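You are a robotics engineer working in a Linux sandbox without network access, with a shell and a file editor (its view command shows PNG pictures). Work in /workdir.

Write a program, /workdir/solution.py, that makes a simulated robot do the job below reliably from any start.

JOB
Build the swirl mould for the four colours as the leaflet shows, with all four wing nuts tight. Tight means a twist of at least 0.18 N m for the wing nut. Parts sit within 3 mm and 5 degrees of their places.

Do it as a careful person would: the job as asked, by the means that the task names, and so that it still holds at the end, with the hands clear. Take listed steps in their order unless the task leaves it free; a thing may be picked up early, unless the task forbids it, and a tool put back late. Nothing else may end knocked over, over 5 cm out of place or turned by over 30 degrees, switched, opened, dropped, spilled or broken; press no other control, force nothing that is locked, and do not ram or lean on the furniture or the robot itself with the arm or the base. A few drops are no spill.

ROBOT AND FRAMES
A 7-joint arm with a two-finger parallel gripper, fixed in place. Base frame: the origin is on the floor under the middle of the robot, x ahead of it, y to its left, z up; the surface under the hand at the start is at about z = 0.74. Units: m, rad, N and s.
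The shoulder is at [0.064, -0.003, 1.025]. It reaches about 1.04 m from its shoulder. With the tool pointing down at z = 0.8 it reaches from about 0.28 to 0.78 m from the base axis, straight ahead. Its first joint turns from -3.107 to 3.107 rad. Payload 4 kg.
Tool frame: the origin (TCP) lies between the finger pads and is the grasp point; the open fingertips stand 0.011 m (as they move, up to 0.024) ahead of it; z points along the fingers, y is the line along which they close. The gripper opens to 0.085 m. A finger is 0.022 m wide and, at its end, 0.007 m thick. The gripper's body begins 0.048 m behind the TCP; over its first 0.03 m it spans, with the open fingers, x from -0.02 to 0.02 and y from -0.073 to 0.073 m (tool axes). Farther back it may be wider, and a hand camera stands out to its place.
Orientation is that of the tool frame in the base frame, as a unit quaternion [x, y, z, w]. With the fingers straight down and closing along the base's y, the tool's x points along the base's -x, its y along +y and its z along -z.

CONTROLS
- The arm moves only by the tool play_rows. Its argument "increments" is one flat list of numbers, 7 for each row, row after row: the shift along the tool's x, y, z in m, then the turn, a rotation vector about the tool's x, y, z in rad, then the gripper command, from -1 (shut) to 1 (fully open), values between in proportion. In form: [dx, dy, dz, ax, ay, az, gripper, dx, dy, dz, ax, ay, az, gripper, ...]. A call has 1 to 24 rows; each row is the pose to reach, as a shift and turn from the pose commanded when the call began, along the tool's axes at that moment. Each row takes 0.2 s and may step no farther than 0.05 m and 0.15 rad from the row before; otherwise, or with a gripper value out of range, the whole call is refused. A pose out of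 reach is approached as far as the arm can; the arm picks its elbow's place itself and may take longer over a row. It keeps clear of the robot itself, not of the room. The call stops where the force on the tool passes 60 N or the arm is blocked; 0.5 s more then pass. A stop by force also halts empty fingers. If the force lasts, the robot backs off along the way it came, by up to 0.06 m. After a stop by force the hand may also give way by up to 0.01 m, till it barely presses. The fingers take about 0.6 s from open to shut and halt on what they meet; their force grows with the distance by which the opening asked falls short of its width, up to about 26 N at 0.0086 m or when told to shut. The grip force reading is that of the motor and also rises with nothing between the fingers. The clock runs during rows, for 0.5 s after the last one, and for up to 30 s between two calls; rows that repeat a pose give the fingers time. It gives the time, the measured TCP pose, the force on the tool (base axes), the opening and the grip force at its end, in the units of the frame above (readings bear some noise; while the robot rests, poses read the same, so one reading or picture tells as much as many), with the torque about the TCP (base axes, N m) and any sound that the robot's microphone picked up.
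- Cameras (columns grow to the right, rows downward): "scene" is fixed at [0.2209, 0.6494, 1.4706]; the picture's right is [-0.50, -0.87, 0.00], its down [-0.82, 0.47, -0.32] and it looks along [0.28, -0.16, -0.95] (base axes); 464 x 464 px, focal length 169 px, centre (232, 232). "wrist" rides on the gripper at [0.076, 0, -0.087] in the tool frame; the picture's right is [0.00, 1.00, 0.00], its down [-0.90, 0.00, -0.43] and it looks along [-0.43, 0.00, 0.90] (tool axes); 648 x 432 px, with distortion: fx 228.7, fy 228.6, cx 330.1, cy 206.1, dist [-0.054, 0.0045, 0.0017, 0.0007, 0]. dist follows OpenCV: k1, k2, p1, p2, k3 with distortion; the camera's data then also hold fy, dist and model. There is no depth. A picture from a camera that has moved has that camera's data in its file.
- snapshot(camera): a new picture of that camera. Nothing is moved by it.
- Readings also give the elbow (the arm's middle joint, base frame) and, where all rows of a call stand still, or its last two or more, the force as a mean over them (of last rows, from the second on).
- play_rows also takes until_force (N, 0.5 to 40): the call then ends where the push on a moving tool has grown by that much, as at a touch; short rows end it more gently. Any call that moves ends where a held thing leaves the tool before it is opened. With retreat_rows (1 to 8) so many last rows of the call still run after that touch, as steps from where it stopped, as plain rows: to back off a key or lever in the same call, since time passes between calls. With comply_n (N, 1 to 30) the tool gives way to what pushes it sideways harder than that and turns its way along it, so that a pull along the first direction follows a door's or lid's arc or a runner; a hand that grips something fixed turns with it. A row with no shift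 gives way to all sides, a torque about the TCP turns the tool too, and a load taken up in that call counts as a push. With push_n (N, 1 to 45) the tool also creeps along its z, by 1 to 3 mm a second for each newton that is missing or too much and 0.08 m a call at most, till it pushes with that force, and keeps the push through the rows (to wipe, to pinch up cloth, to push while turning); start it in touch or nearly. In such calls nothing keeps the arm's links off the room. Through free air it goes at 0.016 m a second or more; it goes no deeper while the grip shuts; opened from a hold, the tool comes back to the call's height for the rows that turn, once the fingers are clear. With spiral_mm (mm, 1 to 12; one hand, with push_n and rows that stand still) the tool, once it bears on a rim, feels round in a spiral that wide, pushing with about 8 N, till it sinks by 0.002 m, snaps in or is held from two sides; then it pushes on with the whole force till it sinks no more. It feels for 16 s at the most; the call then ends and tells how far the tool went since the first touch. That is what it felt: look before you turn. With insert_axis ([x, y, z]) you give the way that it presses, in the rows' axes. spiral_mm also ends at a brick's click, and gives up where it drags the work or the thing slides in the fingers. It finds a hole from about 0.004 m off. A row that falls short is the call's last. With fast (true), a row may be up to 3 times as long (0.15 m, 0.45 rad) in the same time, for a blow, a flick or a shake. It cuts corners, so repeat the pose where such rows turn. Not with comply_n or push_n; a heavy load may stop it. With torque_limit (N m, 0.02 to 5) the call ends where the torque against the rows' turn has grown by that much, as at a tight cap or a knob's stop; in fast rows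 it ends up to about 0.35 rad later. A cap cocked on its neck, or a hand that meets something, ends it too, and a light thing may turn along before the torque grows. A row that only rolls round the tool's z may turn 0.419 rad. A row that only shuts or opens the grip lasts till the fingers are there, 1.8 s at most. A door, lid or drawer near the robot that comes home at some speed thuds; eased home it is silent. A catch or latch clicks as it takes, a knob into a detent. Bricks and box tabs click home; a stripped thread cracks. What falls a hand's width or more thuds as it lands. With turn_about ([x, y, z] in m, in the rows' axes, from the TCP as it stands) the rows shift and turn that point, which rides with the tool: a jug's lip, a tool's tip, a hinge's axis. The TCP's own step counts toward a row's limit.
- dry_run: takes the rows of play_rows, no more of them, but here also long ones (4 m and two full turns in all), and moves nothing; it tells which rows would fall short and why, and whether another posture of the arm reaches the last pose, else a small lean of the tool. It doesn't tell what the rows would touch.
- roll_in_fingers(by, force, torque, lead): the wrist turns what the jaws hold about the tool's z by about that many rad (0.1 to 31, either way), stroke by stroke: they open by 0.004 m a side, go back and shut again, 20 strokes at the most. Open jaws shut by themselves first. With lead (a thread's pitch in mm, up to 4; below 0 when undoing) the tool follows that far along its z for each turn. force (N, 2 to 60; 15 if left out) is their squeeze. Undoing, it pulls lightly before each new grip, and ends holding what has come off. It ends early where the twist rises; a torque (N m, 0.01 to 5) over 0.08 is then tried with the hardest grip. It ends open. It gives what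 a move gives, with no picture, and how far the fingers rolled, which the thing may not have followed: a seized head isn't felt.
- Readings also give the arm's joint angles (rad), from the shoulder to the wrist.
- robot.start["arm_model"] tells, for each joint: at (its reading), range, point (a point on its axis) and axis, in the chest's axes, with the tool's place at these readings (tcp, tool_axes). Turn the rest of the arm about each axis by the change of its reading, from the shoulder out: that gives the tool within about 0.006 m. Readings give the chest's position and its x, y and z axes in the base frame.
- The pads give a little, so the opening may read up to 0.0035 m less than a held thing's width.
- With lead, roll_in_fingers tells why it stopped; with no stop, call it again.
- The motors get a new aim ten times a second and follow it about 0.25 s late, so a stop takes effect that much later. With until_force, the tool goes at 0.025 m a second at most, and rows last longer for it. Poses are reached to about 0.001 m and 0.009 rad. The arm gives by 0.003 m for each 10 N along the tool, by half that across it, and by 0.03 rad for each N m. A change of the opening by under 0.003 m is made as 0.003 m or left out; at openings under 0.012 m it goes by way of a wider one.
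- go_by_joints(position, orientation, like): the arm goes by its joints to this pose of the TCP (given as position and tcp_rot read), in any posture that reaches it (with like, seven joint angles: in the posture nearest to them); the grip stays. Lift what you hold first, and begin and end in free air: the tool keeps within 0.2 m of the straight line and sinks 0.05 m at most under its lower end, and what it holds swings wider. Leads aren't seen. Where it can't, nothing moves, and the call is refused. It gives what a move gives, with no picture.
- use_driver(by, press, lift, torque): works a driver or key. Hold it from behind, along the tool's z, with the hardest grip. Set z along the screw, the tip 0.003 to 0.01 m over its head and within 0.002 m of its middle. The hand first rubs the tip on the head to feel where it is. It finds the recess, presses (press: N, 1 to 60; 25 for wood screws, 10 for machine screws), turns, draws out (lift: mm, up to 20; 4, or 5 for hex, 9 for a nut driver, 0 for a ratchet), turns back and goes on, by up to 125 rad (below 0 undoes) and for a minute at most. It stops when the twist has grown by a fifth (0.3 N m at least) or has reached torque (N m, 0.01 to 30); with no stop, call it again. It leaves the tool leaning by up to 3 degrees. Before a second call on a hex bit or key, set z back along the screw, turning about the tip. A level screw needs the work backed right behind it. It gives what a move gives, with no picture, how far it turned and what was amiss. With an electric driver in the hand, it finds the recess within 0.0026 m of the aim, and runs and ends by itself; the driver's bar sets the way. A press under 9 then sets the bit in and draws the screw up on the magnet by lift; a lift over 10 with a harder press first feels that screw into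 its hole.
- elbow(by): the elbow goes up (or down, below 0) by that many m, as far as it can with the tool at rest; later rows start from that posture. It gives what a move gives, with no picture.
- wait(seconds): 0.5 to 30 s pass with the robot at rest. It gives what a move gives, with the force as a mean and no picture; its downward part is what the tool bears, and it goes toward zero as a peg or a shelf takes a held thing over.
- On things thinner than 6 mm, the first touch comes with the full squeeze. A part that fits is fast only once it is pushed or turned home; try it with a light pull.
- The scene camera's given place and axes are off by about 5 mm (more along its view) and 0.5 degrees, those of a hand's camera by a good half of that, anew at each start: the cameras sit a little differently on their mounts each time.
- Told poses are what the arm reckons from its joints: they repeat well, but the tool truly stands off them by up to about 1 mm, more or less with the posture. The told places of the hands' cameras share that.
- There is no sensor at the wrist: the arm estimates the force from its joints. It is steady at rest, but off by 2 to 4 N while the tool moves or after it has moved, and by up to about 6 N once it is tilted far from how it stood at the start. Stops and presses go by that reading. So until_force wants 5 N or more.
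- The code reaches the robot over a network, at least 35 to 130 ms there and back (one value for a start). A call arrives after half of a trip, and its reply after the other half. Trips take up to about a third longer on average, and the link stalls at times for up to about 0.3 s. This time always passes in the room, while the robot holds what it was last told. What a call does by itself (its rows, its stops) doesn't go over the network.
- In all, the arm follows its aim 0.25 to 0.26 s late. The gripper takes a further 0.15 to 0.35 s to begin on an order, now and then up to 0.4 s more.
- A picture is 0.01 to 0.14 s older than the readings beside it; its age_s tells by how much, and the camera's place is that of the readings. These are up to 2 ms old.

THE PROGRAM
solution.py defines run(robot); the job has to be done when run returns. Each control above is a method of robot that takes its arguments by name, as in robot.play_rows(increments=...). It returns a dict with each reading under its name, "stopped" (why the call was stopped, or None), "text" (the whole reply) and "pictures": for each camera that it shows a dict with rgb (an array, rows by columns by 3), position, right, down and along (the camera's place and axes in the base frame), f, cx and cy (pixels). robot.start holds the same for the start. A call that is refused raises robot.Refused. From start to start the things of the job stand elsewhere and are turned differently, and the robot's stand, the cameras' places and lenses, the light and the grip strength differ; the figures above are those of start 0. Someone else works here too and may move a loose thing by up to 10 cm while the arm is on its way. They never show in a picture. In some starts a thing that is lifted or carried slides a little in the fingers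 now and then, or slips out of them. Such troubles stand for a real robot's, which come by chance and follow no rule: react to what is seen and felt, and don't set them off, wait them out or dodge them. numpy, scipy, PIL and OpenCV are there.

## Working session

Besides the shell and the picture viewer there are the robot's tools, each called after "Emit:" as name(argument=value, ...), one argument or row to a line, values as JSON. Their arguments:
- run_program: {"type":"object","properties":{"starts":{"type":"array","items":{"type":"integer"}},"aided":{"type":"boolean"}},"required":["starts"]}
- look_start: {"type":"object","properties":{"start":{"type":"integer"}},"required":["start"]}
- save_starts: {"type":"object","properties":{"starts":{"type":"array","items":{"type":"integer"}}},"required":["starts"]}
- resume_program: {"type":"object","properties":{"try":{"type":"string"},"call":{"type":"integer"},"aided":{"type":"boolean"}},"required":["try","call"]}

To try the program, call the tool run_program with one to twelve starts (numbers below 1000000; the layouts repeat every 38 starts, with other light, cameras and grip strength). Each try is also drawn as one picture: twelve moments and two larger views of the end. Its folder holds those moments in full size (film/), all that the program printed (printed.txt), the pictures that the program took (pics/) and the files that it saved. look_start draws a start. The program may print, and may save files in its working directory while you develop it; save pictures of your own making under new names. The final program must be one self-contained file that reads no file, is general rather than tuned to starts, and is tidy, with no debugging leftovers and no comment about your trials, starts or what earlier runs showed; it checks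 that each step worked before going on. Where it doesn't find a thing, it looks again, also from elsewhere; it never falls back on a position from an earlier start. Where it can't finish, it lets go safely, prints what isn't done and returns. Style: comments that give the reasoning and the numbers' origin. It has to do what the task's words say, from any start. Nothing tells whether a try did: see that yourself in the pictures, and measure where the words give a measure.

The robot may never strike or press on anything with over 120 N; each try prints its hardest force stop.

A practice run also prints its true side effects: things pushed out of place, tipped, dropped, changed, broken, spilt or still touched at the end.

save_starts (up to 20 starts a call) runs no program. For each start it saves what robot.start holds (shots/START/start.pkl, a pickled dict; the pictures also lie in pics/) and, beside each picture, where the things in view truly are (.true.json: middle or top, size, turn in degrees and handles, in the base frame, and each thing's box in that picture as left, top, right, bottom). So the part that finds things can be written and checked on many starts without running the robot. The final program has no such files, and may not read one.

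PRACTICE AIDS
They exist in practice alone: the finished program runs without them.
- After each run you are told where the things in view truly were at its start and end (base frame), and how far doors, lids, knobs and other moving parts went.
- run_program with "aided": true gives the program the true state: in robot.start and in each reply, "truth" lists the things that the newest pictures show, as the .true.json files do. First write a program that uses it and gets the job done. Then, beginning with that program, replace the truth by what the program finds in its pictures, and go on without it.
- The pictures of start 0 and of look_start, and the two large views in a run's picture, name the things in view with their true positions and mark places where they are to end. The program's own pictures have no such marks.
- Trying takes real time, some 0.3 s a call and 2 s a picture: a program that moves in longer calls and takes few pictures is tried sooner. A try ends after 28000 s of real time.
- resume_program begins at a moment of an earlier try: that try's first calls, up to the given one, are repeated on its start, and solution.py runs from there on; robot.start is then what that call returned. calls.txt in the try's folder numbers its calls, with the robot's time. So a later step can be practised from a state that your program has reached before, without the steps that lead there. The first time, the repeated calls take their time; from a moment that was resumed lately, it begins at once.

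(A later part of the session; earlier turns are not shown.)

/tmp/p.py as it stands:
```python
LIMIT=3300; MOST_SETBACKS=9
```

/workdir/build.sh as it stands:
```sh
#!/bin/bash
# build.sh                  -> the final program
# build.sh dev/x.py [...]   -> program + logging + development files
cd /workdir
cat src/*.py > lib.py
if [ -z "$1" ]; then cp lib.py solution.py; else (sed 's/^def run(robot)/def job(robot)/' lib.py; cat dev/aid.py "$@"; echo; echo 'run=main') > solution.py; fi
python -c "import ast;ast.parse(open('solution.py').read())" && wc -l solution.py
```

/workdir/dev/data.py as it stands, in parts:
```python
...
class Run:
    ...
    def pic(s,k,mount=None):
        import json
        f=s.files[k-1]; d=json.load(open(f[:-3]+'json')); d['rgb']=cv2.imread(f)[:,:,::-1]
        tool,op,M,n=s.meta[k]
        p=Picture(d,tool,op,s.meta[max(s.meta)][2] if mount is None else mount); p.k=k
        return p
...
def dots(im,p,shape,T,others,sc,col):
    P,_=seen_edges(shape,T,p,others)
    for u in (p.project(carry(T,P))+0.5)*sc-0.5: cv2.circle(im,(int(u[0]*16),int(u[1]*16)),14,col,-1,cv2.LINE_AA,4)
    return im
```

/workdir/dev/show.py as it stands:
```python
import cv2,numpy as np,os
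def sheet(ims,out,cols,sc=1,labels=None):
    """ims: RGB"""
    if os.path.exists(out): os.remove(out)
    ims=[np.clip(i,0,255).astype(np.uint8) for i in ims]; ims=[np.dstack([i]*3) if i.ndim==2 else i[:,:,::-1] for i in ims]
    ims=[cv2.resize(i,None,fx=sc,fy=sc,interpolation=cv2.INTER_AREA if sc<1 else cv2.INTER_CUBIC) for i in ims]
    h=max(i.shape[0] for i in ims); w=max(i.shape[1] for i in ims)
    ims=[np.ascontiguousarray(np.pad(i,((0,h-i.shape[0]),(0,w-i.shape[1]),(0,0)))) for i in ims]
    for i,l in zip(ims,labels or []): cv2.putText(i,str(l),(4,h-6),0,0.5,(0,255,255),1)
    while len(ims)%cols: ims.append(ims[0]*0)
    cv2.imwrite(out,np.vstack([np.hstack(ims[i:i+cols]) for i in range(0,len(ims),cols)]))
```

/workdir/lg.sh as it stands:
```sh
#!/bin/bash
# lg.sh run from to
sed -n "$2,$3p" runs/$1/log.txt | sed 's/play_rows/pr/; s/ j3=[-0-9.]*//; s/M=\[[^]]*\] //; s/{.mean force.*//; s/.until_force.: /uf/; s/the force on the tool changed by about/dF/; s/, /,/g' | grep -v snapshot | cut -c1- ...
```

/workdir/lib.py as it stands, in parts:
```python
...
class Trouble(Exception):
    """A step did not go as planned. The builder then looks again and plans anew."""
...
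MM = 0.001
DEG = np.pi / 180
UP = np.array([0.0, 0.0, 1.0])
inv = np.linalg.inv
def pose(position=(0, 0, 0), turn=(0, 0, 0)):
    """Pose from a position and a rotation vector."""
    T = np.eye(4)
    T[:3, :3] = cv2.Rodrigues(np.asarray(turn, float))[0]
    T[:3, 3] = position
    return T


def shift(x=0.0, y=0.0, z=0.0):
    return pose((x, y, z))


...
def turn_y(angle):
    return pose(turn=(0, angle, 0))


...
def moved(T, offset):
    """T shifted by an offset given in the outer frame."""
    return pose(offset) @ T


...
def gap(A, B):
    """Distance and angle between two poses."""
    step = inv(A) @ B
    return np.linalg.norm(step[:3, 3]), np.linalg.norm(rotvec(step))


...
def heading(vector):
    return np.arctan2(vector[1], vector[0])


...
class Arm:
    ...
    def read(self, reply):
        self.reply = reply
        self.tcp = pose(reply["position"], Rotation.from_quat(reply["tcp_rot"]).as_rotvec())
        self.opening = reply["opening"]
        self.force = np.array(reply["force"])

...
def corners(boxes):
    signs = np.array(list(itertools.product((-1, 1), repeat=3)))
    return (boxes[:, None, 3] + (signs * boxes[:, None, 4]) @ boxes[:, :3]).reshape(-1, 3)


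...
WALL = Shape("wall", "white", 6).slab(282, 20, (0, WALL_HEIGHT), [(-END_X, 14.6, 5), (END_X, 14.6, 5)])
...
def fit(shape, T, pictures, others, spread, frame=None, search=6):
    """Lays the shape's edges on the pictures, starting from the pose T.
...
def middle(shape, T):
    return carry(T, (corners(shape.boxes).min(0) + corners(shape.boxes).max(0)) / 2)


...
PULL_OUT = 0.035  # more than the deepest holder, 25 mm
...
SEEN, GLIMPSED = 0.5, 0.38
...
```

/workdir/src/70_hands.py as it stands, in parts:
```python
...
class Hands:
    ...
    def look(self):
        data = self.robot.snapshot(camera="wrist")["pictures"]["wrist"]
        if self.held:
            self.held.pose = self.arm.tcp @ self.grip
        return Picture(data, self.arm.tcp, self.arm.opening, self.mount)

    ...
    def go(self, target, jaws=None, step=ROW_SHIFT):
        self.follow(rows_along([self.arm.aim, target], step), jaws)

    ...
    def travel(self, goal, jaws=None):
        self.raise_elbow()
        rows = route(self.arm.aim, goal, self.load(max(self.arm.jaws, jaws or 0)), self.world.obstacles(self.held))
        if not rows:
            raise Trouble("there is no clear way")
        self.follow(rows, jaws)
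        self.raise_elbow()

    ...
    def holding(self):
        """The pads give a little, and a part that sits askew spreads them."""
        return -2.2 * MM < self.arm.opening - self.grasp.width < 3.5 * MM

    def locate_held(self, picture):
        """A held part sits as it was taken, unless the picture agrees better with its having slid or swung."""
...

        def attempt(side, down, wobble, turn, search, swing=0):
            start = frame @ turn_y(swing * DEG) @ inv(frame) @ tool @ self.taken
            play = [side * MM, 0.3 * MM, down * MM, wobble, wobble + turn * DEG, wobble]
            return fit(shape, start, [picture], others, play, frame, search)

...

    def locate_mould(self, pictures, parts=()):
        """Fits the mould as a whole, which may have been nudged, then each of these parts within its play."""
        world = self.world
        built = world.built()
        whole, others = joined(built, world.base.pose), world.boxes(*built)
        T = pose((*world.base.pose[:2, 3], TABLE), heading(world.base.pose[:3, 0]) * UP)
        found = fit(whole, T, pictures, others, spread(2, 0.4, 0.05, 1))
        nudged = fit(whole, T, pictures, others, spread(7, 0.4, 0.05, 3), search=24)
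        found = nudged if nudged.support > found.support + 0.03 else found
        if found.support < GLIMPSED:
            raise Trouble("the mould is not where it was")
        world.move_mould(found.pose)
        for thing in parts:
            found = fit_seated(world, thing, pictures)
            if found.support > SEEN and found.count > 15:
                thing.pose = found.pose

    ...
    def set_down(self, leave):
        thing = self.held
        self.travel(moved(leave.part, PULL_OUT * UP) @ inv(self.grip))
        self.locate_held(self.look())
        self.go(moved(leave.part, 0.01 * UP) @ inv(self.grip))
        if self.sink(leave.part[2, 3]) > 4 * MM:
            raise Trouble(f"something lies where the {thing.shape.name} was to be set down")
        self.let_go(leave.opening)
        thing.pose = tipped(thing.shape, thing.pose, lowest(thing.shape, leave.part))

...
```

```bash
cd /workdir; ./lg.sh 032_start87 189 255 150
```

```text
=== set_down [172.7,555.4,889.0] [-46.7,80.9,46.7]
#133 pr 24  t=277.9 p=[0.2064,0.5767,1.0232] F=[4.9,-1.3,-5.9] op=0.0699 ff=27.0  
#134 pr 3  t=279.1 p=[0.2063,0.5768,0.9305] F=[3.9,-1.6,-4.8] op=0.0699 ff=26.8  
#135 elbow 0 {'by': 0.2} t=280.9 p=[0.2058,0.5767,0.9308] F=[3.9,-1.5,-5.5] op=0.0699 ff=27.1  {'out of reach,approached as far as the arm can': 'row 
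   fit wall p39 n=76 s=0.59 d=[-0.1,0.3,-0.0] [-0.0,0.1,-0.1]
   fit wall p39 n=76 s=0.59 d=[-0.1,0.3,-0.0] [-0.0,0.1,-0.1]
#137 pr 1  t=281.9 p=[0.2059,0.5765,0.9063] F=[2.8,-1.5,-6.6] op=0.0699 ff=26.3  
#138 pr 2 {uf7} t=282.9 p=[0.2064,0.5767,0.8965] F=[3.9,-2.0,-0.7] op=0.0699 ff=26.8  
#139 pr 5  t=285.4 p=[0.2064,0.5767,0.8964] F=[3.7,-1.4,-3.5] op=0.0848 ff=0.0  
#140 pr 4  t=286.8 p=[0.2553,0.5482,0.9146] F=[3.4,-2.1,-2.3] op=0.0848 ff=0.0  
=== STEP call 140 t=286.8 built 2
#141 pr 24  t=292.4 p=[0.1863,0.5649,1.0746] F=[1.2,-1.2,1.5] op=0.0848 ff=0.1  
#142 pr 1  t=293.4 p=[0.1907,0.5864,1.0759] F=[1.6,-0.7,0.9] op=0.0848 ff=0.0  
#144 pr 13  t=296.8 p=[0.1909,0.5861,1.0751] F=[2.6,-2.0,-1.8] op=0.0848 ff=0.1  
#146 pr 13  t=300.1 p=[0.1909,0.5863,1.0748] F=[0.9,-2.0,-0.2] op=0.0848 ff=0.1  
   fit wall p40 n=420 s=0.83 d=[0.0,-0.0,-0.0] [-0.0,0.0,-0.0]
   fit grooves p40 n=304 s=0.60 d=[-0.1,-0.2,-0.1] [0.0,-0.0,-0.1]
   fit grooves p40 n=210 s=0.03 d=[-0.0,0.0,0.1] [0.0,-0.0,-0.0]
=== holds wall 75 err=[-0.7,0.1,0.0] tilt 90/90 yaw 44.0/68.0
=== take wall lean 50 40 w 0.02 open 0.042 0.042 cost 2.43
#148 elbow 0 {'by': 0.2} t=302.4 p=[0.1911,0.5865,1.075] F=[1.0,-2.2,-0.8] op=0.0848 ff=0.0  {'out of reach,approached as far as the arm can': 'row 1'
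#149 pr 24  t=308.5 p=[0.2506,0.5601,1.0883] F=[-0.8,-1.0,1.1] op=0.0424 ff=0.1  
#150 pr 22  t=313.8 p=[0.1537,0.5225,0.9327] F=[0.1,-0.7,-0.4] op=0.0424 ff=0.0  
   fit wall p43 n=101 s=0.66 d=[-0.0,-0.1,-0.0] [0.4,0.1,0.1]
#152 pr 1  t=314.7 p=[0.1653,0.5396,0.9162] F=[-0.3,-0.1,1.3] op=0.0424 ff=0.1  
#153 pr 6 {uf7} t=316.8 p=[0.1777,0.5631,0.8943] F=[0.6,-0.6,0.4] op=0.0424 ff=0.1  
#154 pr 5  t=319.0 p=[0.1775,0.5629,0.8944] F=[0.4,-0.8,0.5] op=0.02 ff=27.1  
#155 pr 4  t=320.4 p=[0.1772,0.563,0.9291] F=[0.2,1.2,-3.6] op=0.02 ff=26.7  
#156 pr 24  t=326.1 p=[0.4174,0.5766,1.0352] F=[-1.1,0.4,-2.5] op=0.02 ff=26.5  
#157 pr 24  t=331.5 p=[0.534,0.4537,0.9374] F=[-1.0,-0.7,-3.2] op=0.02 ff=27.2  
#158 pr 1  t=332.5 p=[0.5341,0.4539,0.9372] F=[-1.0,-0.8,-3.3] op=0.02 ff=27.7  
#159 elbow 0 {'by': 0.2} t=333.7 p=[0.5342,0.4536,0.9363] F=[-0.5,-0.2,-3.1] op=0.02 ff=26.6  {'out of reach,approached as far as the arm can': 'row 1
   fit wall p44 n=84 s=0.86 d=[-0.4,-0.0,0.0] [0.0,-0.2,-0.1]
   fit wall p44 n=84 s=0.85 d=[-0.3,-0.0,0.4] [0.0,-0.4,-0.1]
   fit mould p44 n=138 s=0.83 d=[-0.5,0.2,-0.0] [-0.0,0.0,0.0]
   fit mould p44 n=138 s=0.83 d=[-0.5,0.2,-0.0] [-0.0,0.0,-0.0]
#161 pr 1  t=334.7 p=[0.534,0.4562,0.9214] F=[0.2,0.2,-2.5] op=0.02 ff=26.8  
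   fit wall p45 n=84 s=0.87 d=[-0.4,-0.0,-0.0] [0.0,-0.1,-0.2]
   fit wall p45 n=84 s=0.87 d=[-0.3,-0.0,0.2] [0.0,-0.2,-0.2]
   fit mould p45 n=149 s=0.80 d=[0.6,-0.1,0.1] [-0.0,-0.0,-0.1]
   fit mould p45 n=149 s=0.81 d=[0.6,-0.1,0.0] [-0.0,-0.0,-0.1]
#163 pr 1  t=335.7 p=[0.534,0.4559,0.921] F=[-0.3,0.3,-3.8] op=0.02 ff=26.3  
#164 pr 3 {uf7} t=336.9 p=[0.5343,0.4565,0.9042] F=[-1.0,-0.5,-1.9] op=0.02 ff=27.1  
   fit wall p46 n=84 s=0.85 d=[-0.4,-0.0,0.0] [0.0,-0.1,-0.1]
   fit wall p46 n=84 s=0.85 d=[-0.3,-0.0,0.3] [0.0,-0.3,-0.1]
#166 pr 14 {uf7} t=341.2 p=[0.5345,0.456,0.8208] F=[0.5,0.3,-0.8] op=0.02 ff=26.0  
   fit wall p47 n=80 s=0.84 d=[-0.3,-0.0,-0.1] [0.0,-0.4,-0.1]
   fit wall p47 n=80 s=0.86 d=[-0.1,-0.0,0.3] [0.0,-0.6,-0.1]
#168 pr 5  t=343.3 p=[0.5345,0.456,0.8208] F=[0.3,0.5,1.1] op=0.0421 ff=0.0  
#169 pr 4  t=344.9 p=[0.5057,0.4829,0.867] F=[-0.6,-0.3,-0.3] op=0.0421 ff=0.1  
   fit mould p48 n=292 s=0.80 d=[-0.2,-0.1,-0.4] [-0.0,0.0,-0.0]
   fit mould p48 n=292 s=0.81 d=[-0.2,-0.1,-0.3] [-0.0,0.0,-0.0]
   fit wall p48 n=98 s=0.86 d=[0.3,-0.6,0.0] [0.0,-0.0,0.0]
   fit wall p48 n=150 s=0.85 d=[-0.3,0.2,-0.0] [-0.0,0.0,-0.0]
   fit wall p48 n=98 s=0.86 d=[0.3,-0.6,0.0] [0.0,-0.0,0.0]
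=== STEP call 170 t=344.9 built 3
#171 elbow 0 {'by': 0.2} t=347.1 p=[0.5062,0.4822,0.8665] F=[-0.3,0.5,-0.2] op=0.0416 ff=0.0  {'out of reach,approached as far as the arm can': 'row 1
```

```bash
cd /workdir/dev; cat > /tmp/a.py <<'E'
import sys; sys.path.insert(0,'/workdir/dev')
from data import *
r=Run('032_start125')
for k in (43,44,45,46,47,49,50,51,53,54,55,56):
    print(k,[(t['centre'],t['yaw'],t['tilt']) for t in r.truth[k] if t['name'] in('long mould wall','mould base')])
    for f in r.fits:
        if f['k']==k and f['shape'] is WALL and f['support']>0.55: print('    ',np.round(middle(WALL,f['out']),4),round(heading(f['out'][:3,0])/DEG,1),round(np.degrees(np.arcsin(f['out'][2,0])),2),round(np.degrees(np.arcsin(f['out'][2,1])),2),round(f['support'],2))
def show(k):
    p=r.pic(k); im=cv2.resize(p.rgb,None,fx=1.5,fy=1.5,interpolation=cv2.INTER_CUBIC).clip(0,255).astype(np.uint8)
    fs=[f for f in r.fits if f['k']==k and f['shape'] is WALL]; f=max(fs,key=lambda f:f['support'])
    return dots(im,p,WALL,f['out'],f['others'],1.5,(255,0,0))
sheet([show(k) for k in (45,50)],'/workdir/v.png',1)
E
OMP_NUM_THREADS=1 python /tmp/a.py
```

```text
43 [([0.505, 0.415, 0.796], -44.0, 0), ([0.191, 0.586, 0.889], 44.0, 90), ([0.468, 0.377, 0.795], -44.0, 0)]
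     [0.191 0.586 0.889] 109.7 89.92 -0.06 0.72
44 [([0.505, 0.415, 0.796], -44.0, 0), ([0.563, 0.426, 0.91], -45.0, 180), ([0.468, 0.377, 0.795], -44.0, 0)]
     [0.539 0.449 0.909] 135.4 -0.01 0.16 0.62
     [0.539 0.449 0.91 ] 135.4 -0.61 0.16 0.63
45 [([0.505, 0.415, 0.796], -44.0, 0), ([0.564, 0.428, 0.895], -45.0, 180), ([0.468, 0.377, 0.795], -44.0, 0)]
     [0.54  0.451 0.894] 135.5 -0.15 0.12 0.62
     [0.54  0.451 0.895] 135.4 -0.81 0.12 0.63
46 [([0.505, 0.415, 0.796], -44.0, 0), ([0.563, 0.428, 0.883], -45.0, 178), ([0.468, 0.377, 0.795], -44.0, 0)]
     [0.54  0.451 0.882] 135.4 -2.69 0.01 0.62
47 [([0.505, 0.415, 0.796], -44.0, 0), ([0.564, 0.427, 0.892], -45.0, 178), ([0.468, 0.377, 0.795], -44.0, 0)]
     [0.54  0.45  0.891] 135.4 -1.81 0.23 0.63
     [0.54  0.45  0.891] 135.4 -2.46 0.23 0.63
49 [([0.505, 0.415, 0.796], -44.0, 0), ([0.563, 0.428, 0.882], -44.0, 177), ([0.468, 0.377, 0.795], -44.0, 0)]
     [0.539 0.451 0.881] 136.1 -0.93 -0.24 0.6
     [0.54  0.451 0.88 ] 136.0 -3.13 -0.23 0.62
50 [([0.505, 0.415, 0.796], -44.0, 0), ([0.564, 0.427, 0.85], -44.0, 156), ([0.468, 0.377, 0.795], -44.0, 0)]
     [0.543 0.448 0.839] 136.0 -22.12 -0.16 0.56
     [0.543 0.447 0.838] 136.1 -22.6 -0.16 0.61
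     [0.544 0.447 0.838] 136.0 -23.48 -0.17 0.65
     [0.544 0.447 0.837] 136.0 -24.31 -0.17 0.63
     [0.544 0.447 0.836] 135.9 -25.16 -0.18 0.65
     [0.545 0.447 0.835] 135.8 -26.51 -0.19 0.62
51 [([0.505, 0.415, 0.796], -44.0, 0), ([0.564, 0.427, 0.904], -44.0, 156), ([0.468, 0.377, 0.795], -44.0, 0)]
     [0.544 0.447 0.891] 135.9 -24.49 -0.09 0.66
     [0.544 0.447 0.891] 135.9 -24.17 -0.09 0.65
53 [([0.505, 0.415, 0.796], -44.0, 0), ([0.561, 0.428, 0.894], -44.0, 179), ([0.468, 0.377, 0.795], -44.0, 0)]
     [0.54  0.45  0.894] 135.7 -0.13 0.06 0.66
     [0.54  0.45  0.894] 135.7 0.24 0.05 0.66
54 [([0.505, 0.415, 0.796], -44.0, 0), ([0.562, 0.428, 0.882], -44.0, 177), ([0.468, 0.377, 0.795], -44.0, 0)]
     [0.54  0.45  0.881] 135.8 -2.48 0.14 0.61
55 [([0.505, 0.415, 0.796], -44.0, 0), ([0.561, 0.428, 0.893], -44.0, 177), ([0.468, 0.377, 0.795], -44.0, 0)]
     [0.539 0.45  0.892] 135.7 -1.81 0.12 0.7
     [0.539 0.45  0.892] 135.7 -2.19 0.12 0.7
56 [([0.505, 0.415, 0.796], -44.0, 0), ([0.563, 0.43, 0.894], -44.0, 179), ([0.468, 0.377, 0.795], -44.0, 0)]
     [0.541 0.451 0.894] 135.7 -0.13 0.33 0.67
     [0.541 0.452 0.894] 135.7 -0.36 0.33 0.67
```

View /workdir/v.png

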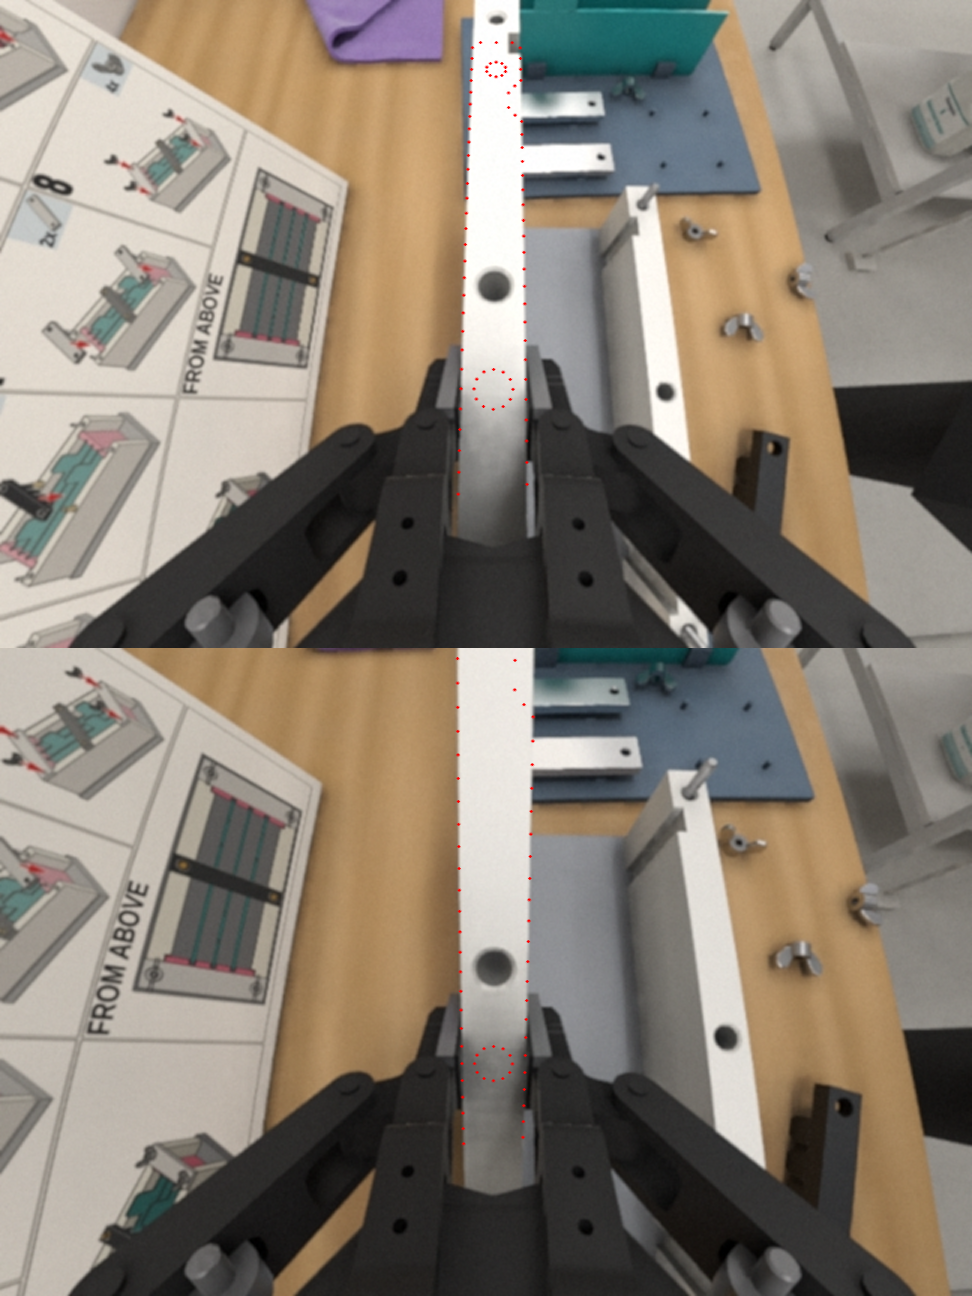

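```bash
cd /workdir; ./lg.sh 032_start125 852 1062 130 | grep -v 'fit wall p[0-9]* n=[0-9]* s=0.[0-3]' | grep -v 'fit mould' | head -90; cat > /tmp/a.py <<'E'
import sys; sys.path.insert(0,'/workdir/dev')
from data import *
r=Run('032_start125')
for k in sorted(r.meta)[-16:]:
    print(k,[(t['centre'],t['yaw'],t['tilt']) for t in r.truth[k] if t['name'] in('long mould wall',) and t['centre'][2]>0.8],end=' ')
    fs=[f for f in r.fits if f['k']==k and f['shape'] is WALL]
    if fs:
        f=max(fs,key=lambda f:f['support']); print('    ',np.round(middle(WALL,f['out']),4),round(heading(f['out'][:3,0])/DEG,1),round(np.degrees(np.arcsin(f['out'][2,0])),2),round(f['support'],2))
    else: print()
E
cd dev; OMP_NUM_THREADS=1 python /tmp/a.py
```

```text
=== holds wall 98 err=[-0.4,-0.0,0.0] tilt 90/90 yaw 52.0/71.3
=== take wall lean 70 20 w 0.02 open 0.042 0.042 cost 2.44
#410 elbow 0 {'by': 0.2} t=673.7 p=[0.2455,0.5709,1.0353] F=[0.7,-0.4,-0.3] op=0.0852 ff=0.0  {'out of reach,approached as far as 
#411 pr 24  t=679.1 p=[0.2414,0.5237,0.9346] F=[0.1,-1.9,-0.4] op=0.0424 ff=0.1  
#412 pr 13  t=682.3 p=[0.3401,0.6256,0.9318] F=[0.0,-1.0,0.8] op=0.0424 ff=0.1  
#413 elbow 0 {'by': 0.2} t=683.7 p=[0.3404,0.6252,0.9324] F=[-0.2,-0.9,-0.4] op=0.0424 ff=0.0  {'out of reach,approached as far as
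   fit wall p146 n=135 s=0.50 d=[0.0,-0.1,0.1] [-0.0,0.2,-0.0]
#415 pr 1  t=684.6 p=[0.3247,0.6411,0.9235] F=[0.3,-1.3,0.3] op=0.0424 ff=0.0  
#416 pr 6 {uf7} t=686.6 p=[0.3006,0.6652,0.9112] F=[-0.3,-2.3,0.5] op=0.0424 ff=0.1  
#417 pr 5  t=688.6 p=[0.3009,0.6652,0.9121] F=[0.0,-2.5,1.1] op=0.02 ff=33.3  
#418 pr 4  t=690.0 p=[0.3012,0.6654,0.9464] F=[1.4,-2.9,-3.4] op=0.02 ff=32.8  
#419 pr 21  t=694.8 p=[0.5252,0.4673,0.9369] F=[0.1,0.8,-4.5] op=0.02 ff=32.6  
#420 elbow 0 {'by': 0.2} t=696.0 p=[0.5253,0.4673,0.9369] F=[0.2,-0.2,-4.4] op=0.02 ff=33.1  {'out of reach,approached as far as t
   fit wall p147 n=80 s=0.62 d=[-0.3,0.0,0.5] [0.1,-0.1,-0.3]
   fit wall p147 n=80 s=0.60 d=[-0.9,0.0,1.2] [0.1,0.4,-0.3]
#422 pr 1  t=696.9 p=[0.523,0.4669,0.9212] F=[0.0,-0.4,-4.1] op=0.02 ff=32.4  
   fit wall p148 n=80 s=0.60 d=[-0.3,0.0,0.6] [0.1,-0.0,-0.3]
   fit wall p148 n=80 s=0.61 d=[-0.9,0.0,1.1] [0.1,0.4,-0.3]
#424 pr 1  t=697.8 p=[0.5247,0.4658,0.9205] F=[0.0,-0.3,-4.3] op=0.02 ff=32.2  
#425 pr 3 {uf7} t=699.0 p=[0.5243,0.4669,0.9067] F=[-0.3,0.3,-1.0] op=0.02 ff=32.7  
   fit wall p149 n=80 s=0.44 d=[-0.1,-0.1,0.4] [0.1,0.2,0.1]
   fit wall p149 n=80 s=0.59 d=[-2.1,0.0,1.8] [0.0,2.4,-0.3]
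#427 pr 2  t=700.1 p=[0.5237,0.4659,0.9179] F=[0.5,0.0,-3.4] op=0.02 ff=32.8  
   fit wall p150 n=74 s=0.58 d=[0.1,0.0,-0.1] [-0.0,0.1,0.0]
   fit wall p150 n=74 s=0.57 d=[0.1,0.0,-0.1] [-0.0,0.2,0.0]
#429 pr 1  t=701.0 p=[0.5247,0.4651,0.9209] F=[-0.3,-0.6,-3.3] op=0.02 ff=33.1  
   fit wall p151 n=74 s=0.57 d=[0.1,0.0,-0.1] [-0.0,0.1,0.0]
   fit wall p151 n=74 s=0.55 d=[0.2,0.0,-0.0] [-0.0,0.2,0.0]
#431 pr 3 {uf7} t=702.4 p=[0.5249,0.4648,0.9062] F=[-0.8,1.3,0.1] op=0.02 ff=32.5  
   fit wall p152 n=74 s=0.47 d=[-0.1,-0.0,0.0] [-0.1,0.2,0.4]
   fit wall p152 n=74 s=0.61 d=[-2.5,0.0,0.7] [-0.1,2.6,0.1]
#433 pr 2  t=703.5 p=[0.5254,0.4652,0.9187] F=[0.5,-0.2,-4.3] op=0.02 ff=32.8  
   fit wall p153 n=70 s=0.59 d=[-0.2,0.0,0.1] [-0.0,0.1,0.0]
   fit wall p153 n=70 s=0.61 d=[-0.4,0.0,0.3] [-0.0,0.3,-0.0]
#435 pr 1  t=704.5 p=[0.5248,0.4646,0.9212] F=[0.2,0.3,-4.0] op=0.02 ff=33.1  
   fit wall p154 n=70 s=0.59 d=[-0.1,-0.0,-0.0] [0.0,0.1,0.0]
   fit wall p154 n=70 s=0.60 d=[-0.2,-0.0,-0.0] [0.0,0.2,0.0]
#437 pr 1  t=705.5 p=[0.5246,0.4649,0.9211] F=[0.3,0.3,-3.9] op=0.02 ff=33.2  
#438 pr 3 {uf7} t=706.7 p=[0.5237,0.4652,0.9069] F=[-0.3,0.7,-0.1] op=0.02 ff=33.0  
   fit wall p155 n=70 s=0.53 d=[0.1,-0.0,0.0] [-0.1,0.3,0.3]
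   fit wall p155 n=70 s=0.60 d=[-2.1,0.0,0.4] [-0.1,2.1,0.0]
#440 pr 2  t=707.8 p=[0.5244,0.4642,0.9182] F=[0.6,-0.3,-5.5] op=0.02 ff=32.6  
   fit wall p156 n=67 s=0.61 d=[-0.1,0.0,0.1] [-0.0,0.1,0.0]
   fit wall p156 n=67 s=0.61 d=[-0.5,-0.0,0.4] [0.0,0.4,0.0]
#442 pr 1  t=708.7 p=[0.5256,0.4663,0.9215] F=[-0.3,0.0,-3.8] op=0.02 ff=32.7  
   fit wall p157 n=67 s=0.58 d=[-0.1,0.0,0.1] [-0.0,0.1,-0.0]
   fit wall p157 n=67 s=0.58 d=[-0.6,0.0,0.5] [0.0,0.5,-0.0]
#444 pr 3 {uf7} t=710.1 p=[0.5261,0.4654,0.9069] F=[0.9,0.6,-1.6] op=0.02 ff=32.5  
   fit wall p158 n=67 s=0.48 d=[-0.1,-0.1,0.1] [-0.0,0.1,0.3]
   fit wall p158 n=67 s=0.60 d=[-1.8,-0.0,1.0] [0.0,2.4,0.0]
#446 pr 2  t=711.1 p=[0.5254,0.4664,0.9187] F=[0.2,0.1,-4.2] op=0.02 ff=32.7  
   fit wall p159 n=65 s=0.60 d=[-0.1,-0.0,0.0] [0.0,0.1,0.0]
   fit wall p159 n=65 s=0.63 d=[-0.5,-0.0,0.3] [0.0,0.4,-0.0]
#448 pr 1  t=712.2 p=[0.5254,0.4659,0.9213] F=[-0.1,-0.8,-4.6] op=0.02 ff=33.0  
   fit wall p160 n=65 s=0.55 d=[-0.1,0.0,-0.0] [-0.0,0.0,-0.0]
   fit wall p160 n=65 s=0.58 d=[-0.3,0.0,0.2] [-0.0,0.3,-0.0]
#450 pr 3 {uf7} t=713.6 p=[0.5247,0.4656,0.9074] F=[1.2,0.3,1.2] op=0.02 ff=32.1  
   fit wall p161 n=65 s=0.55 d=[0.3,-0.0,0.0] [-0.0,0.2,0.2]
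   fit wall p161 n=65 s=0.60 d=[-1.6,-0.0,0.6] [-0.0,2.1,-0.0]
#452 pr 15 {uf7} t=716.7 p=[0.5256,0.4651,0.8584] F=[-0.7,-0.2,-2.4] op=0.02 ff=32.7 stopped in row 10: the force on the tool chan
#453 pr 7 {uf7} t=717.9 p=[0.5254,0.4649,0.8584] F=[-1.2,0.0,-1.8] op=0.02 ff=32.7 stopped in row 3: the force on the tool changed
#454 pr 7 {uf7} t=719.0 p=[0.5256,0.4653,0.8584] F=[-0.4,0.2,-1.0] op=0.02 ff=33.1 stopped in row 3: the force on the tool changed
   fit wall p162 n=71 s=0.56 d=[2.3,0.0,-0.4] [0.0,-5.8,-0.1]
   fit wall p162 n=67 s=0.55 d=[2.8,0.0,-0.1] [0.0,-1.4,-0.1]
   fit wall p162 n=60 s=0.60 d=[-2.9,-0.0,1.2] [0.0,4.2,-0.1]
   fit wall p162 n=61 s=0.57 d=[-7.6,-0.0,2.8] [0.0,8.7,0.0]
=== TROUBLE the wall has moved in the fingers
=== BACK call 455
#456 pr 11  t=722.3 p=[0.4844,0.424,0.9595] F=[1.0,-0.7,-4.2] op=0.02 ff=33.1  
=== STEP call 456 t=722.3 built 2
   fit wall p163 n=76 s=0.41 d=[7.0,0.0,-0.4] [0.1,-10.4,-0.1]
   fit wall p163 n=74 s=0.50 d=[2.5,0.0,-0.6] [0.0,-5.9,-0.1]
   fit wall p163 n=67 s=0.57 d=[3.1,0.0,0.1] [0.0,-1.6,-0.0]
   fit wall p163 n=63 s=0.54 d=[-2.0,0.0,1.0] [-0.0,3.7,-0.1]
   fit wall p163 n=61 s=0.52 d=[-3.9,-0.1,2.1] [-0.0,5.2,0.4]
=== TROUBLE the wall has moved in the fingers
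=== BACK call 457
=== STEP call 457 t=722.3 built 2
   fit wall p164 n=76 s=0.50 d=[8.5,0.0,-1.3] [0.1,-11.4,-0.1]
   fit wall p164 n=74 s=0.54 d=[2.7,0.0,-0.8] [0.0,-6.0,-0.1]
   fit wall p164 n=67 s=0.54 d=[3.5,0.0,-0.3] [0.0,-1.8,-0.0]
   fit wall p164 n=63 s=0.59 d=[-1.8,0.0,0.7] [0.0,3.6,-0.0]
   fit wall p164 n=61 s=0.59 d=[-7.0,-0.0,2.5] [0.0,8.6,0.0]
   fit wall p164 n=62 s=0.42 d=[-7.0,-0.1,2.7] [0.0,8.7,0.5]
=== TROUBLE the wall has moved in the fingers
=== BACK call 458
#459 pr 3  t=724.0 p=[0.4839,0.4237,1.0484] F=[0.8,-0.1,-4.9] op=0.02 ff=33.0  
#460 pr 16  t=728.0 p=[0.1139,0.5366,1.0478] F=[1.6,0.4,-5.4] op=0.02 ff=32.9  
149 [([0.559, 0.433, 0.882], 136.0, 3)]      [0.541 0.45  0.881] 135.6 -3.0 0.59
150 [([0.558, 0.432, 0.893], 136.0, 2)]      [0.54  0.45  0.892] 135.6 -2.41 0.58
151 [([0.559, 0.432, 0.894], 136.0, 0)]      [0.541 0.45  0.894] 135.7 -0.2 0.57
152 [([0.559, 0.432, 0.882], 136.0, 3)]      [0.542 0.449 0.88 ] 136.1 -3.17 0.61
153 [([0.56, 0.433, 0.893], 136.0, 2)]      [0.542 0.449 0.893] 136.2 -2.75 0.61
154 [([0.558, 0.433, 0.894], 136.0, 0)]      [0.541 0.449 0.894] 135.9 -0.13 0.6
155 [([0.557, 0.433, 0.882], 136.0, 3)]      [0.54  0.449 0.88 ] 135.9 -2.97 0.6
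156 [([0.558, 0.432, 0.893], 136.0, 2)]      [0.541 0.448 0.891] 136.0 -2.23 0.61
157 [([0.558, 0.435, 0.894], 136.0, 0)]      [0.541 0.451 0.894] 136.1 -0.29 0.58
158 [([0.559, 0.434, 0.882], 136.0, 3)]      [0.542 0.45  0.881] 136.0 -3.23 0.6
159 [([0.558, 0.435, 0.893], 136.0, 2)]      [0.541 0.451 0.892] 136.0 -2.82 0.63
160 [([0.557, 0.435, 0.894], 136.0, 0)]      [0.54  0.451 0.894] 135.9 -0.24 0.58
161 [([0.557, 0.435, 0.882], 136.0, 3)]      [0.54  0.451 0.881] 136.0 -2.9 0.6
162 [([0.557, 0.435, 0.847], 136.0, 23)]      [0.543 0.449 0.838] 135.5 -22.64 0.6
163 [([0.515, 0.394, 0.948], 136.0, 22)]      [0.5   0.408 0.939] 135.6 -22.22 0.57
164 [([0.516, 0.394, 0.948], 136.0, 22)]      [0.502 0.407 0.938] 135.7 -20.51 0.59
```

```bash
cd /workdir/dev; cat > t_slide.py <<'E'
import sys; sys.path.insert(0,'/workdir/dev')
from data import *
import time
from collections import defaultdict
def matches(f): return f.support*f.count
def search(shape,T,pic,others,frame):
    length=np.eye(3)[np.argmax(np.ptp(corners(shape.boxes),axis=0))]
    if abs((inv(pic.tool)@T)[1,:3]@length)>0.5: return None
    play=[2*MM,0.3*MM,2*MM,0.4*DEG,1.5*DEG,0.4*DEG]
    return max(((fit(shape,T@pose(s*MM*length),[pic],others,play,frame,8),s) for s in range(-60,61,5)),key=lambda o:matches(o[0]))
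rng=np.random.default_rng(0); res=defaultdict(list); t0=time.time(); n=0
for name in sys.argv[1:]:
    r=Run(name); last=None
    for i,f in enumerate(r.fits):
        if f['axes'] is None or f['search']!=4 or f['shape'].name in('mould','nut'): continue
        k=f['k']; sh=f['shape']
        if last and last[0] is sh and k-last[1]<3: last=(sh,k); continue
        last=(sh,k); pic=r.pic(k)
        g=r.fits[i+1]; best=g if g['support']>f['support']+0.06 else f
        a=fit(sh,best['T'],[pic],f['others'],best['spread'],f['axes'],best['search'])
        o=search(sh,a.pose,pic,f['others'],f['axes']); n+=1
        if not o: continue
        d=np.linalg.norm(middle(sh,o[0].pose)-middle(sh,a.pose))/MM
        # synthetic slide
        length=np.eye(3)[np.argmax(np.ptp(corners(sh.boxes),axis=0))]; s=rng.choice([-1,1])*rng.uniform(10,35)
        b=fit(sh,a.pose@pose(s*MM*length),[pic],f['others'],g['spread'],f['axes'],14); o2=search(sh,b.pose,pic,f['others'],f['axes'])
        e=np.linalg.norm(middle(sh,o2[0].pose)-middle(sh,a.pose))/MM
        res[sh.name].append(f"{name[-3:]} p{k} {a.support:.2f}/{matches(a):.0f} -> {o[0].support:.2f}/{matches(o[0]):.0f} d={d:.0f} | {s:.0f}: {b.support:.2f}/{matches(b):.0f} -> {o2[0].support:.2f}/{matches(o2[0]):.0f} e={e:.0f}")
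for s in res: print(s); print('\n'.join('  '+x for x in res[s]))
print((time.time()-t0)/n/2)
E
OMP_NUM_THREADS=1 python t_slide.py 032_start125 032_start87 032_start107 032_start111 032_start77 032_start93
```

```text
comb
  125 p18 0.82/95 -> 0.83/96 d=1 | 17: 0.50/53 -> 0.83/96 e=1
  t87 p18 0.86/100 -> 0.84/97 d=1 | 30: 0.49/42 -> 0.84/98 e=1
  t87 p116 0.82/95 -> 0.78/90 d=1 | -27: 0.36/40 -> 0.78/90 e=1
  107 p144 0.78/90 -> 0.78/90 d=0 | 18: 0.42/46 -> 0.78/91 e=0
  111 p108 0.66/82 -> 0.62/81 d=11 | -31: 0.60/58 -> 0.67/85 e=20
  111 p113 0.84/103 -> 0.83/101 d=1 | -30: 0.37/43 -> 0.83/101 e=0
  t77 p127 0.52/64 -> 0.61/74 d=7 | 27: 0.55/54 -> 0.63/77 e=23
  t77 p132 0.83/96 -> 0.82/91 d=0 | 34: 0.48/39 -> 0.84/98 e=0
  t93 p105 0.80/93 -> 0.80/93 d=0 | 29: 0.45/42 -> 0.80/95 e=0
wall
  125 p28 0.84/51 -> 0.82/49 d=0 | 11: 0.71/42 -> 0.83/50 e=0
  125 p39 0.60/49 -> 0.61/50 d=30 | -30: 0.60/49 -> 0.62/57 e=6
  125 p44 0.62/52 -> 0.86/78 d=34 | -33: 0.87/78 -> 0.87/78 e=34
  125 p142 0.63/44 -> 0.77/54 d=2 | 28: 0.51/41 -> 0.70/52 e=3
  125 p147 0.62/50 -> 0.66/64 d=25 | 24: 0.63/47 -> 0.65/64 e=25
  t87 p28 0.79/46 -> 0.78/45 d=2 | 10: 0.71/41 -> 0.81/47 e=0
  t87 p39 0.59/45 -> 0.63/48 d=5 | -11: 0.63/48 -> 0.66/50 e=11
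  t87 p44 0.86/72 -> 0.84/72 d=0 | 28: 0.60/43 -> 0.86/73 e=0
  107 p18 0.71/42 -> 0.71/44 d=0 | 35: 0.63/38 -> 0.71/44 e=0
  107 p29 0.74/55 -> 0.84/64 d=4 | 27: 0.60/49 -> 0.87/65 e=5
  111 p23 0.85/51 -> 0.86/49 d=2 | 24: 0.75/42 -> 0.86/48 e=2
  111 p34 0.80/48 -> 0.79/48 d=0 | -18: 0.70/42 -> 0.82/49 e=1
  t77 p44 0.77/44 -> 0.80/48 d=2 | -21: 0.66/42 -> 0.84/51 e=2
  t77 p55 0.86/51 -> 0.88/53 d=1 | 16: 0.61/42 -> 0.90/53 e=1
  t93 p18 0.87/52 -> 0.92/55 d=1 | -33: 0.80/48 -> 0.90/55 e=1
  t93 p29 0.85/51 -> 0.85/51 d=1 | -34: 0.62/44 -> 0.85/52 e=1
pin
  t87 p53 0.86/96 -> 0.88/98 d=2 | 32: 0.50/56 -> 0.86/96 e=5
  t87 p62 0.77/86 -> 0.80/89 d=5 | -24: 0.64/71 -> 0.81/90 e=7
  107 p50 0.82/91 -> 0.88/98 d=4 | 26: 0.57/63 -> 0.89/99 e=6
  107 p59 0.88/98 -> 0.91/101 d=4 | 20: 0.61/68 -> 0.92/102 e=4
  111 p43 0.71/71 -> 0.77/81 d=4 | 18: 0.48/47 -> 0.75/79 e=6
  111 p52 0.76/84 -> 0.82/91 d=4 | 20: 0.66/73 -> 0.80/88 e=11
  t77 p64 0.82/91 -> 0.84/93 d=1 | 11: 0.69/77 -> 0.83/92 e=2
  t77 p73 0.85/94 -> 0.86/95 d=2 | 15: 0.59/65 -> 0.86/95 e=2
  t93 p38 0.71/79 -> 0.73/81 d=1 | -22: 0.62/69 -> 0.73/81 e=2
  t93 p47 0.58/64 -> 0.65/66 d=1 | -26: 0.55/61 -> 0.62/63 e=3
end
  t87 p71 0.82/75 -> 0.86/80 d=1 | -21: 0.37/32 -> 0.84/78 e=1
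  t87 p80 0.89/89 -> 0.90/90 d=1 | -11: 0.45/45 -> 0.90/90 e=0
  107 p68 0.79/77 -> 0.79/77 d=1 | 13: 0.47/30 -> 0.78/74 e=1
  107 p81 0.82/81 -> 0.80/79 d=0 | 23: 0.56/36 -> 0.80/78 e=0
  111 p61 0.94/90 -> 0.94/93 d=0 | -16: 0.52/46 -> 0.94/94 e=0
  111 p70 0.94/93 -> 0.95/94 d=0 | 26: 0.59/36 -> 0.95/95 e=1
  t77 p82 0.84/48 -> 0.84/49 d=0 | -12: 0.55/33 -> 0.75/46 e=1
  t77 p91 0.84/72 -> 0.85/79 d=0 | 17: 0.41/35 -> 0.84/70 e=1
  t93 p56 0.94/107 -> 0.91/110 d=0 | -35: 0.52/53 -> 0.89/130 e=1
  t93 p65 0.91/104 -> 0.91/107 d=1 | 22: 0.80/66 -> 0.90/108 e=0
bar
  t87 p125 0.72/81 -> 0.78/91 d=1 | -26: 0.47/49 -> 0.77/89 e=1
  t87 p134 0.62/69 -> 0.62/69 d=0 | -20: 0.38/39 -> 0.58/65 e=1
  107 p153 0.76/85 -> 0.78/87 d=0 | -32: 0.36/37 -> 0.76/87 e=0
  107 p162 0.81/79 -> 0.83/86 d=0 | -33: 0.38/39 -> 0.83/86 e=0
  111 p122 0.75/85 -> 0.75/86 d=2 | -32: 0.57/48 -> 0.78/87 e=1
  111 p132 0.78/89 -> 0.82/93 d=1 | -11: 0.65/69 -> 0.80/93 e=2
  t77 p34 0.73/82 -> 0.78/83 d=1 | 14: 0.58/57 -> 0.78/84 e=1
  t77 p141 0.74/83 -> 0.73/82 d=0 | -19: 0.50/52 -> 0.76/85 e=0
  t77 p150 0.71/80 -> 0.80/85 d=1 | 26: 0.43/45 -> 0.79/89 e=1
  t93 p114 0.78/89 -> 0.79/90 d=0 | -23: 0.53/54 -> 0.79/90 e=0
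  t93 p123 0.68/71 -> 0.72/75 d=1 | -30: 0.39/41 -> 0.71/74 e=1
0.15214245084305883
```

```bash
cd /workdir; python - <<'E'
import sys; sys.path.insert(0,'dev')
p='src/70_hands.py'; s=open(p).read()
old=s[s.index('        def attempt(side, down, wobble, turn, search, swing=0):'):s.index('    def locate_mould(self')]
new='''        def attempt(start, side, down, wobble, turn, search):
            play = [side * MM, 0.3 * MM, down * MM, wobble, wobble + turn * DEG, wobble]
            return fit(shape, start, [picture], others, play, frame, search)

        def matches(one):
            return one.support * one.count

        taken = tool @ self.taken
        found, slid = attempt(taken, 0.6, 0.6, little, 0, 4), attempt(taken, 1.2, 4, much, 1.6, 14)
        if slid.support < SEEN:
            swung = max((attempt(frame @ turn_y(swing * DEG) @ inv(frame) @ taken, 2, 4, much, 3, 14) for swing in range(-90, 91, 6)),
                        key=lambda one: one.support * (one.count > 30))
            slid = swung if swung.support > SEEN + 0.1 else slid
        if slid.support > found.support + 0.06:
            found, self.taken = slid, inv(tool) @ slid.pose
        # A part that hung on end may have slid far along its length. Its long edges still match then, but fewer in all.
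        if abs(self.taken[1, 0]) < 0.5:
            along = max((attempt(found.pose @ shift(far * MM), 2, 2, little, 1, 8) for far in range(-70, 71, 5)), key=matches)
            if gap(along.pose, found.pose)[0] > 8 * MM and along.support > SEEN and matches(along) > matches(found) + 7:
                self.grip = self.taken = inv(tool) @ along.pose
                raise Trouble(f"the {shape.name} has slid far in the fingers")
        if found.support < GLIMPSED or not self.holding():
            raise Trouble(f"the {shape.name} has moved in the fingers")
        self.held.pose, self.grip = found.pose, inv(tool) @ found.pose

'''
s=s.replace(old,new)
old='''        self.travel(moved(leave.part, PULL_OUT * UP) @ inv(self.grip))
        self.locate_held(self.look())
        self.go(moved(leave.part, 0.01 * UP) @ inv(self.grip))
'''
new='''        above = moved(leave.part, PULL_OUT * UP)
        self.travel(above @ inv(self.grip))
        self.locate_held(self.look())
        self.go(above @ inv(self.grip))
'''
assert old in s
s=s.replace(old,new)
open(p,'w').write(s)
E
./build.sh dev/full.py /tmp/p.py; ./lg.sh 032_start107 2 12 170; ./lg.sh 032_start107 543 552; ./lg.sh 032_start107 597 613; ./lg.sh 032_start107 702 722
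```

```text
2551 solution.py
=== ROUND call 0
#1 elbow 0 {'by': 0.2} t=2.0 p=[0.4276,-0.0129,1.0561] F=[0.7,0.8,-1.0] op=0.0852 ff=0.0  {'out of reach,approached as far as the arm can': 'row 1'}
#2 pr 11  t=4.8 p=[0.3999,-0.0117,1.0494] F=[1.3,2.3,-1.5] op=0.0852 ff=0.0  
#3 elbow 0 {'by': 0.2} t=5.7 p=[0.3999,-0.0118,1.0495] F=[1.1,1.9,-1.5] op=0.0852 ff=0.0  {'out of reach,approached as far as the arm can': 'row 1'}
#4 go_by_joints 0 {'position': [0.39979084105475926,-0.011924107316665926,1.05],'like': [-0.035078097204658716,0.0887853890293051,0.0,1.7546821587435173,-5.29183600563368
#5 pr 4  t=22.4 p=[0.3998,-0.012,1.0499] F=[0.0,0.6,-1.3] op=0.0852 ff=0.0  
#8 pr 7  t=26.4 p=[0.4763,-0.0549,1.0495] F=[-0.1,1.2,-0.9] op=0.0852 ff=0.0  
#10 pr 9  t=28.8 p=[0.4688,0.0967,1.0495] F=[-0.3,0.2,-1.2] op=0.0852 ff=0.2  
#267 pr 18  t=417.8 p=[0.752,0.0752,0.9037] F=[0.3,0.7,-0.6] op=0.0852 ff=0.2  
#269 pr 13  t=421.1 p=[0.7518,0.0754,0.9038] F=[1.5,0.7,-0.8] op=0.0852 ff=0.1  
#271 pr 13  t=424.3 p=[0.7524,0.0753,0.9047] F=[2.7,0.4,-1.1] op=0.0852 ff=0.0  
   fit divider p97 n=358 s=0.68 d=[-0.5,0.6,0.0] [0.5,0.1,0.0]
=== holds divider 91 err=[-4.7,-0.0,0.2] tilt 0/7 yaw -134.0/-134.2
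=== take divider lean 3 10 w 0.038 open 0.06 0.06 cost 0.06
#273 pr 9  t=432.3 p=[0.7286,0.038,0.9049] F=[1.9,0.8,-3.1] op=0.0604 ff=0.1  
#291 pr 15  t=457.4 p=[0.7441,0.1036,0.9037] F=[-0.1,1.0,-0.9] op=0.0852 ff=0.0  
#293 pr 13  t=460.7 p=[0.7441,0.104,0.9041] F=[0.0,1.0,-0.4] op=0.0848 ff=0.0  
#295 pr 13  t=463.9 p=[0.7444,0.1039,0.9038] F=[1.2,1.9,0.2] op=0.0852 ff=0.0  
   fit divider p106 n=389 s=0.54 d=[0.2,1.2,-0.1] [1.0,0.1,-0.0]
=== holds divider 85 err=[-5.8,3.9,-1.4] tilt 0/17 yaw 46.0/45.8
=== take divider lean 23 40 w 0.038 open 0.06 0.06 cost 0.8
#297 pr 24  t=474.5 p=[0.7684,0.1634,0.8963] F=[-0.4,0.4,-1.7] op=0.06 ff=0.0  
#298 pr 2  t=475.5 p=[0.7683,0.1633,0.8961] F=[-0.5,0.5,-1.8] op=0.06 ff=0.0  
#299 elbow 0 {'by': 0.2} t=476.9 p=[0.7685,0.1631,0.8962] F=[1.5,0.6,-1.2] op=0.06 ff=0.0  {'out of reach,approached as far as the
   fit divider p109 n=163 s=0.45 d=[-0.0,-0.2,0.1] [-0.0,0.0,0.1]
   fit divider p109 n=163 s=0.46 d=[0.0,-0.5,-0.2] [-0.2,-0.0,0.1]
=== TROUBLE the divider is not where it was
=== BACK call 300
#356 pr 17  t=600.1 p=[0.739,0.0477,0.8999] F=[-0.4,0.5,-1.7] op=0.0852 ff=0.1  
#358 pr 13  t=603.5 p=[0.7391,0.0475,0.9001] F=[0.1,0.6,-0.6] op=0.0852 ff=0.0  
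#360 pr 13  t=606.9 p=[0.7393,0.0474,0.9] F=[1.7,2.4,-0.5] op=0.0852 ff=0.1  
   fit divider p131 n=369 s=0.56 d=[0.3,-1.5,-0.6] [-1.2,0.9,-0.0]
=== holds divider 75 err=[-10.4,-5.2,-3.7] tilt 0/7 yaw 46.0/45.8
=== take divider lean 33 40 w 0.038 open 0.06 0.06 cost 0.82
#362 pr 12  t=615.3 p=[0.8063,0.1133,0.8894] F=[-1.5,0.0,-0.5] op=0.06 ff=0.1  
#363 elbow 0 {'by': 0.2} t=616.4 p=[0.8062,0.1127,0.8896] F=[0.0,0.9,-1.4] op=0.06 ff=0.0  {'out of reach,approached as far as the
   fit divider p134 n=122 s=0.56 d=[-2.4,-0.5,0.1] [-0.0,-0.0,-0.1]
#365 pr 1  t=618.0 p=[0.8142,0.1025,0.8671] F=[-0.3,0.6,-1.4] op=0.06 ff=0.0  
#366 pr 6 {uf7} t=620.8 p=[0.8281,0.0897,0.838] F=[0.6,-1.0,-0.8] op=0.06 ff=0.1  
#367 pr 5  t=622.8 p=[0.8279,0.0901,0.8394] F=[1.2,2.7,0.4] op=0.038 ff=27.9  
#368 pr 4  t=624.3 p=[0.8281,0.0894,0.8742] F=[0.6,1.6,-1.8] op=0.038 ff=28.0  
#369 elbow 0 {'by': 0.2} t=625.7 p=[0.828,0.0897,0.874] F=[2.9,1.6,-1.9] op=0.038 ff=28.0  {'out of reach,approached as far as the
#370 pr 21  t=630.5 p=[0.4754,0.4173,0.9424] F=[1.1,-0.9,-1.5] op=0.038 ff=27.5  
   fit divider p135 n=69 s=0.57 d=[0.0,0.9,0.1] [1.1,-0.0,-0.3]
```

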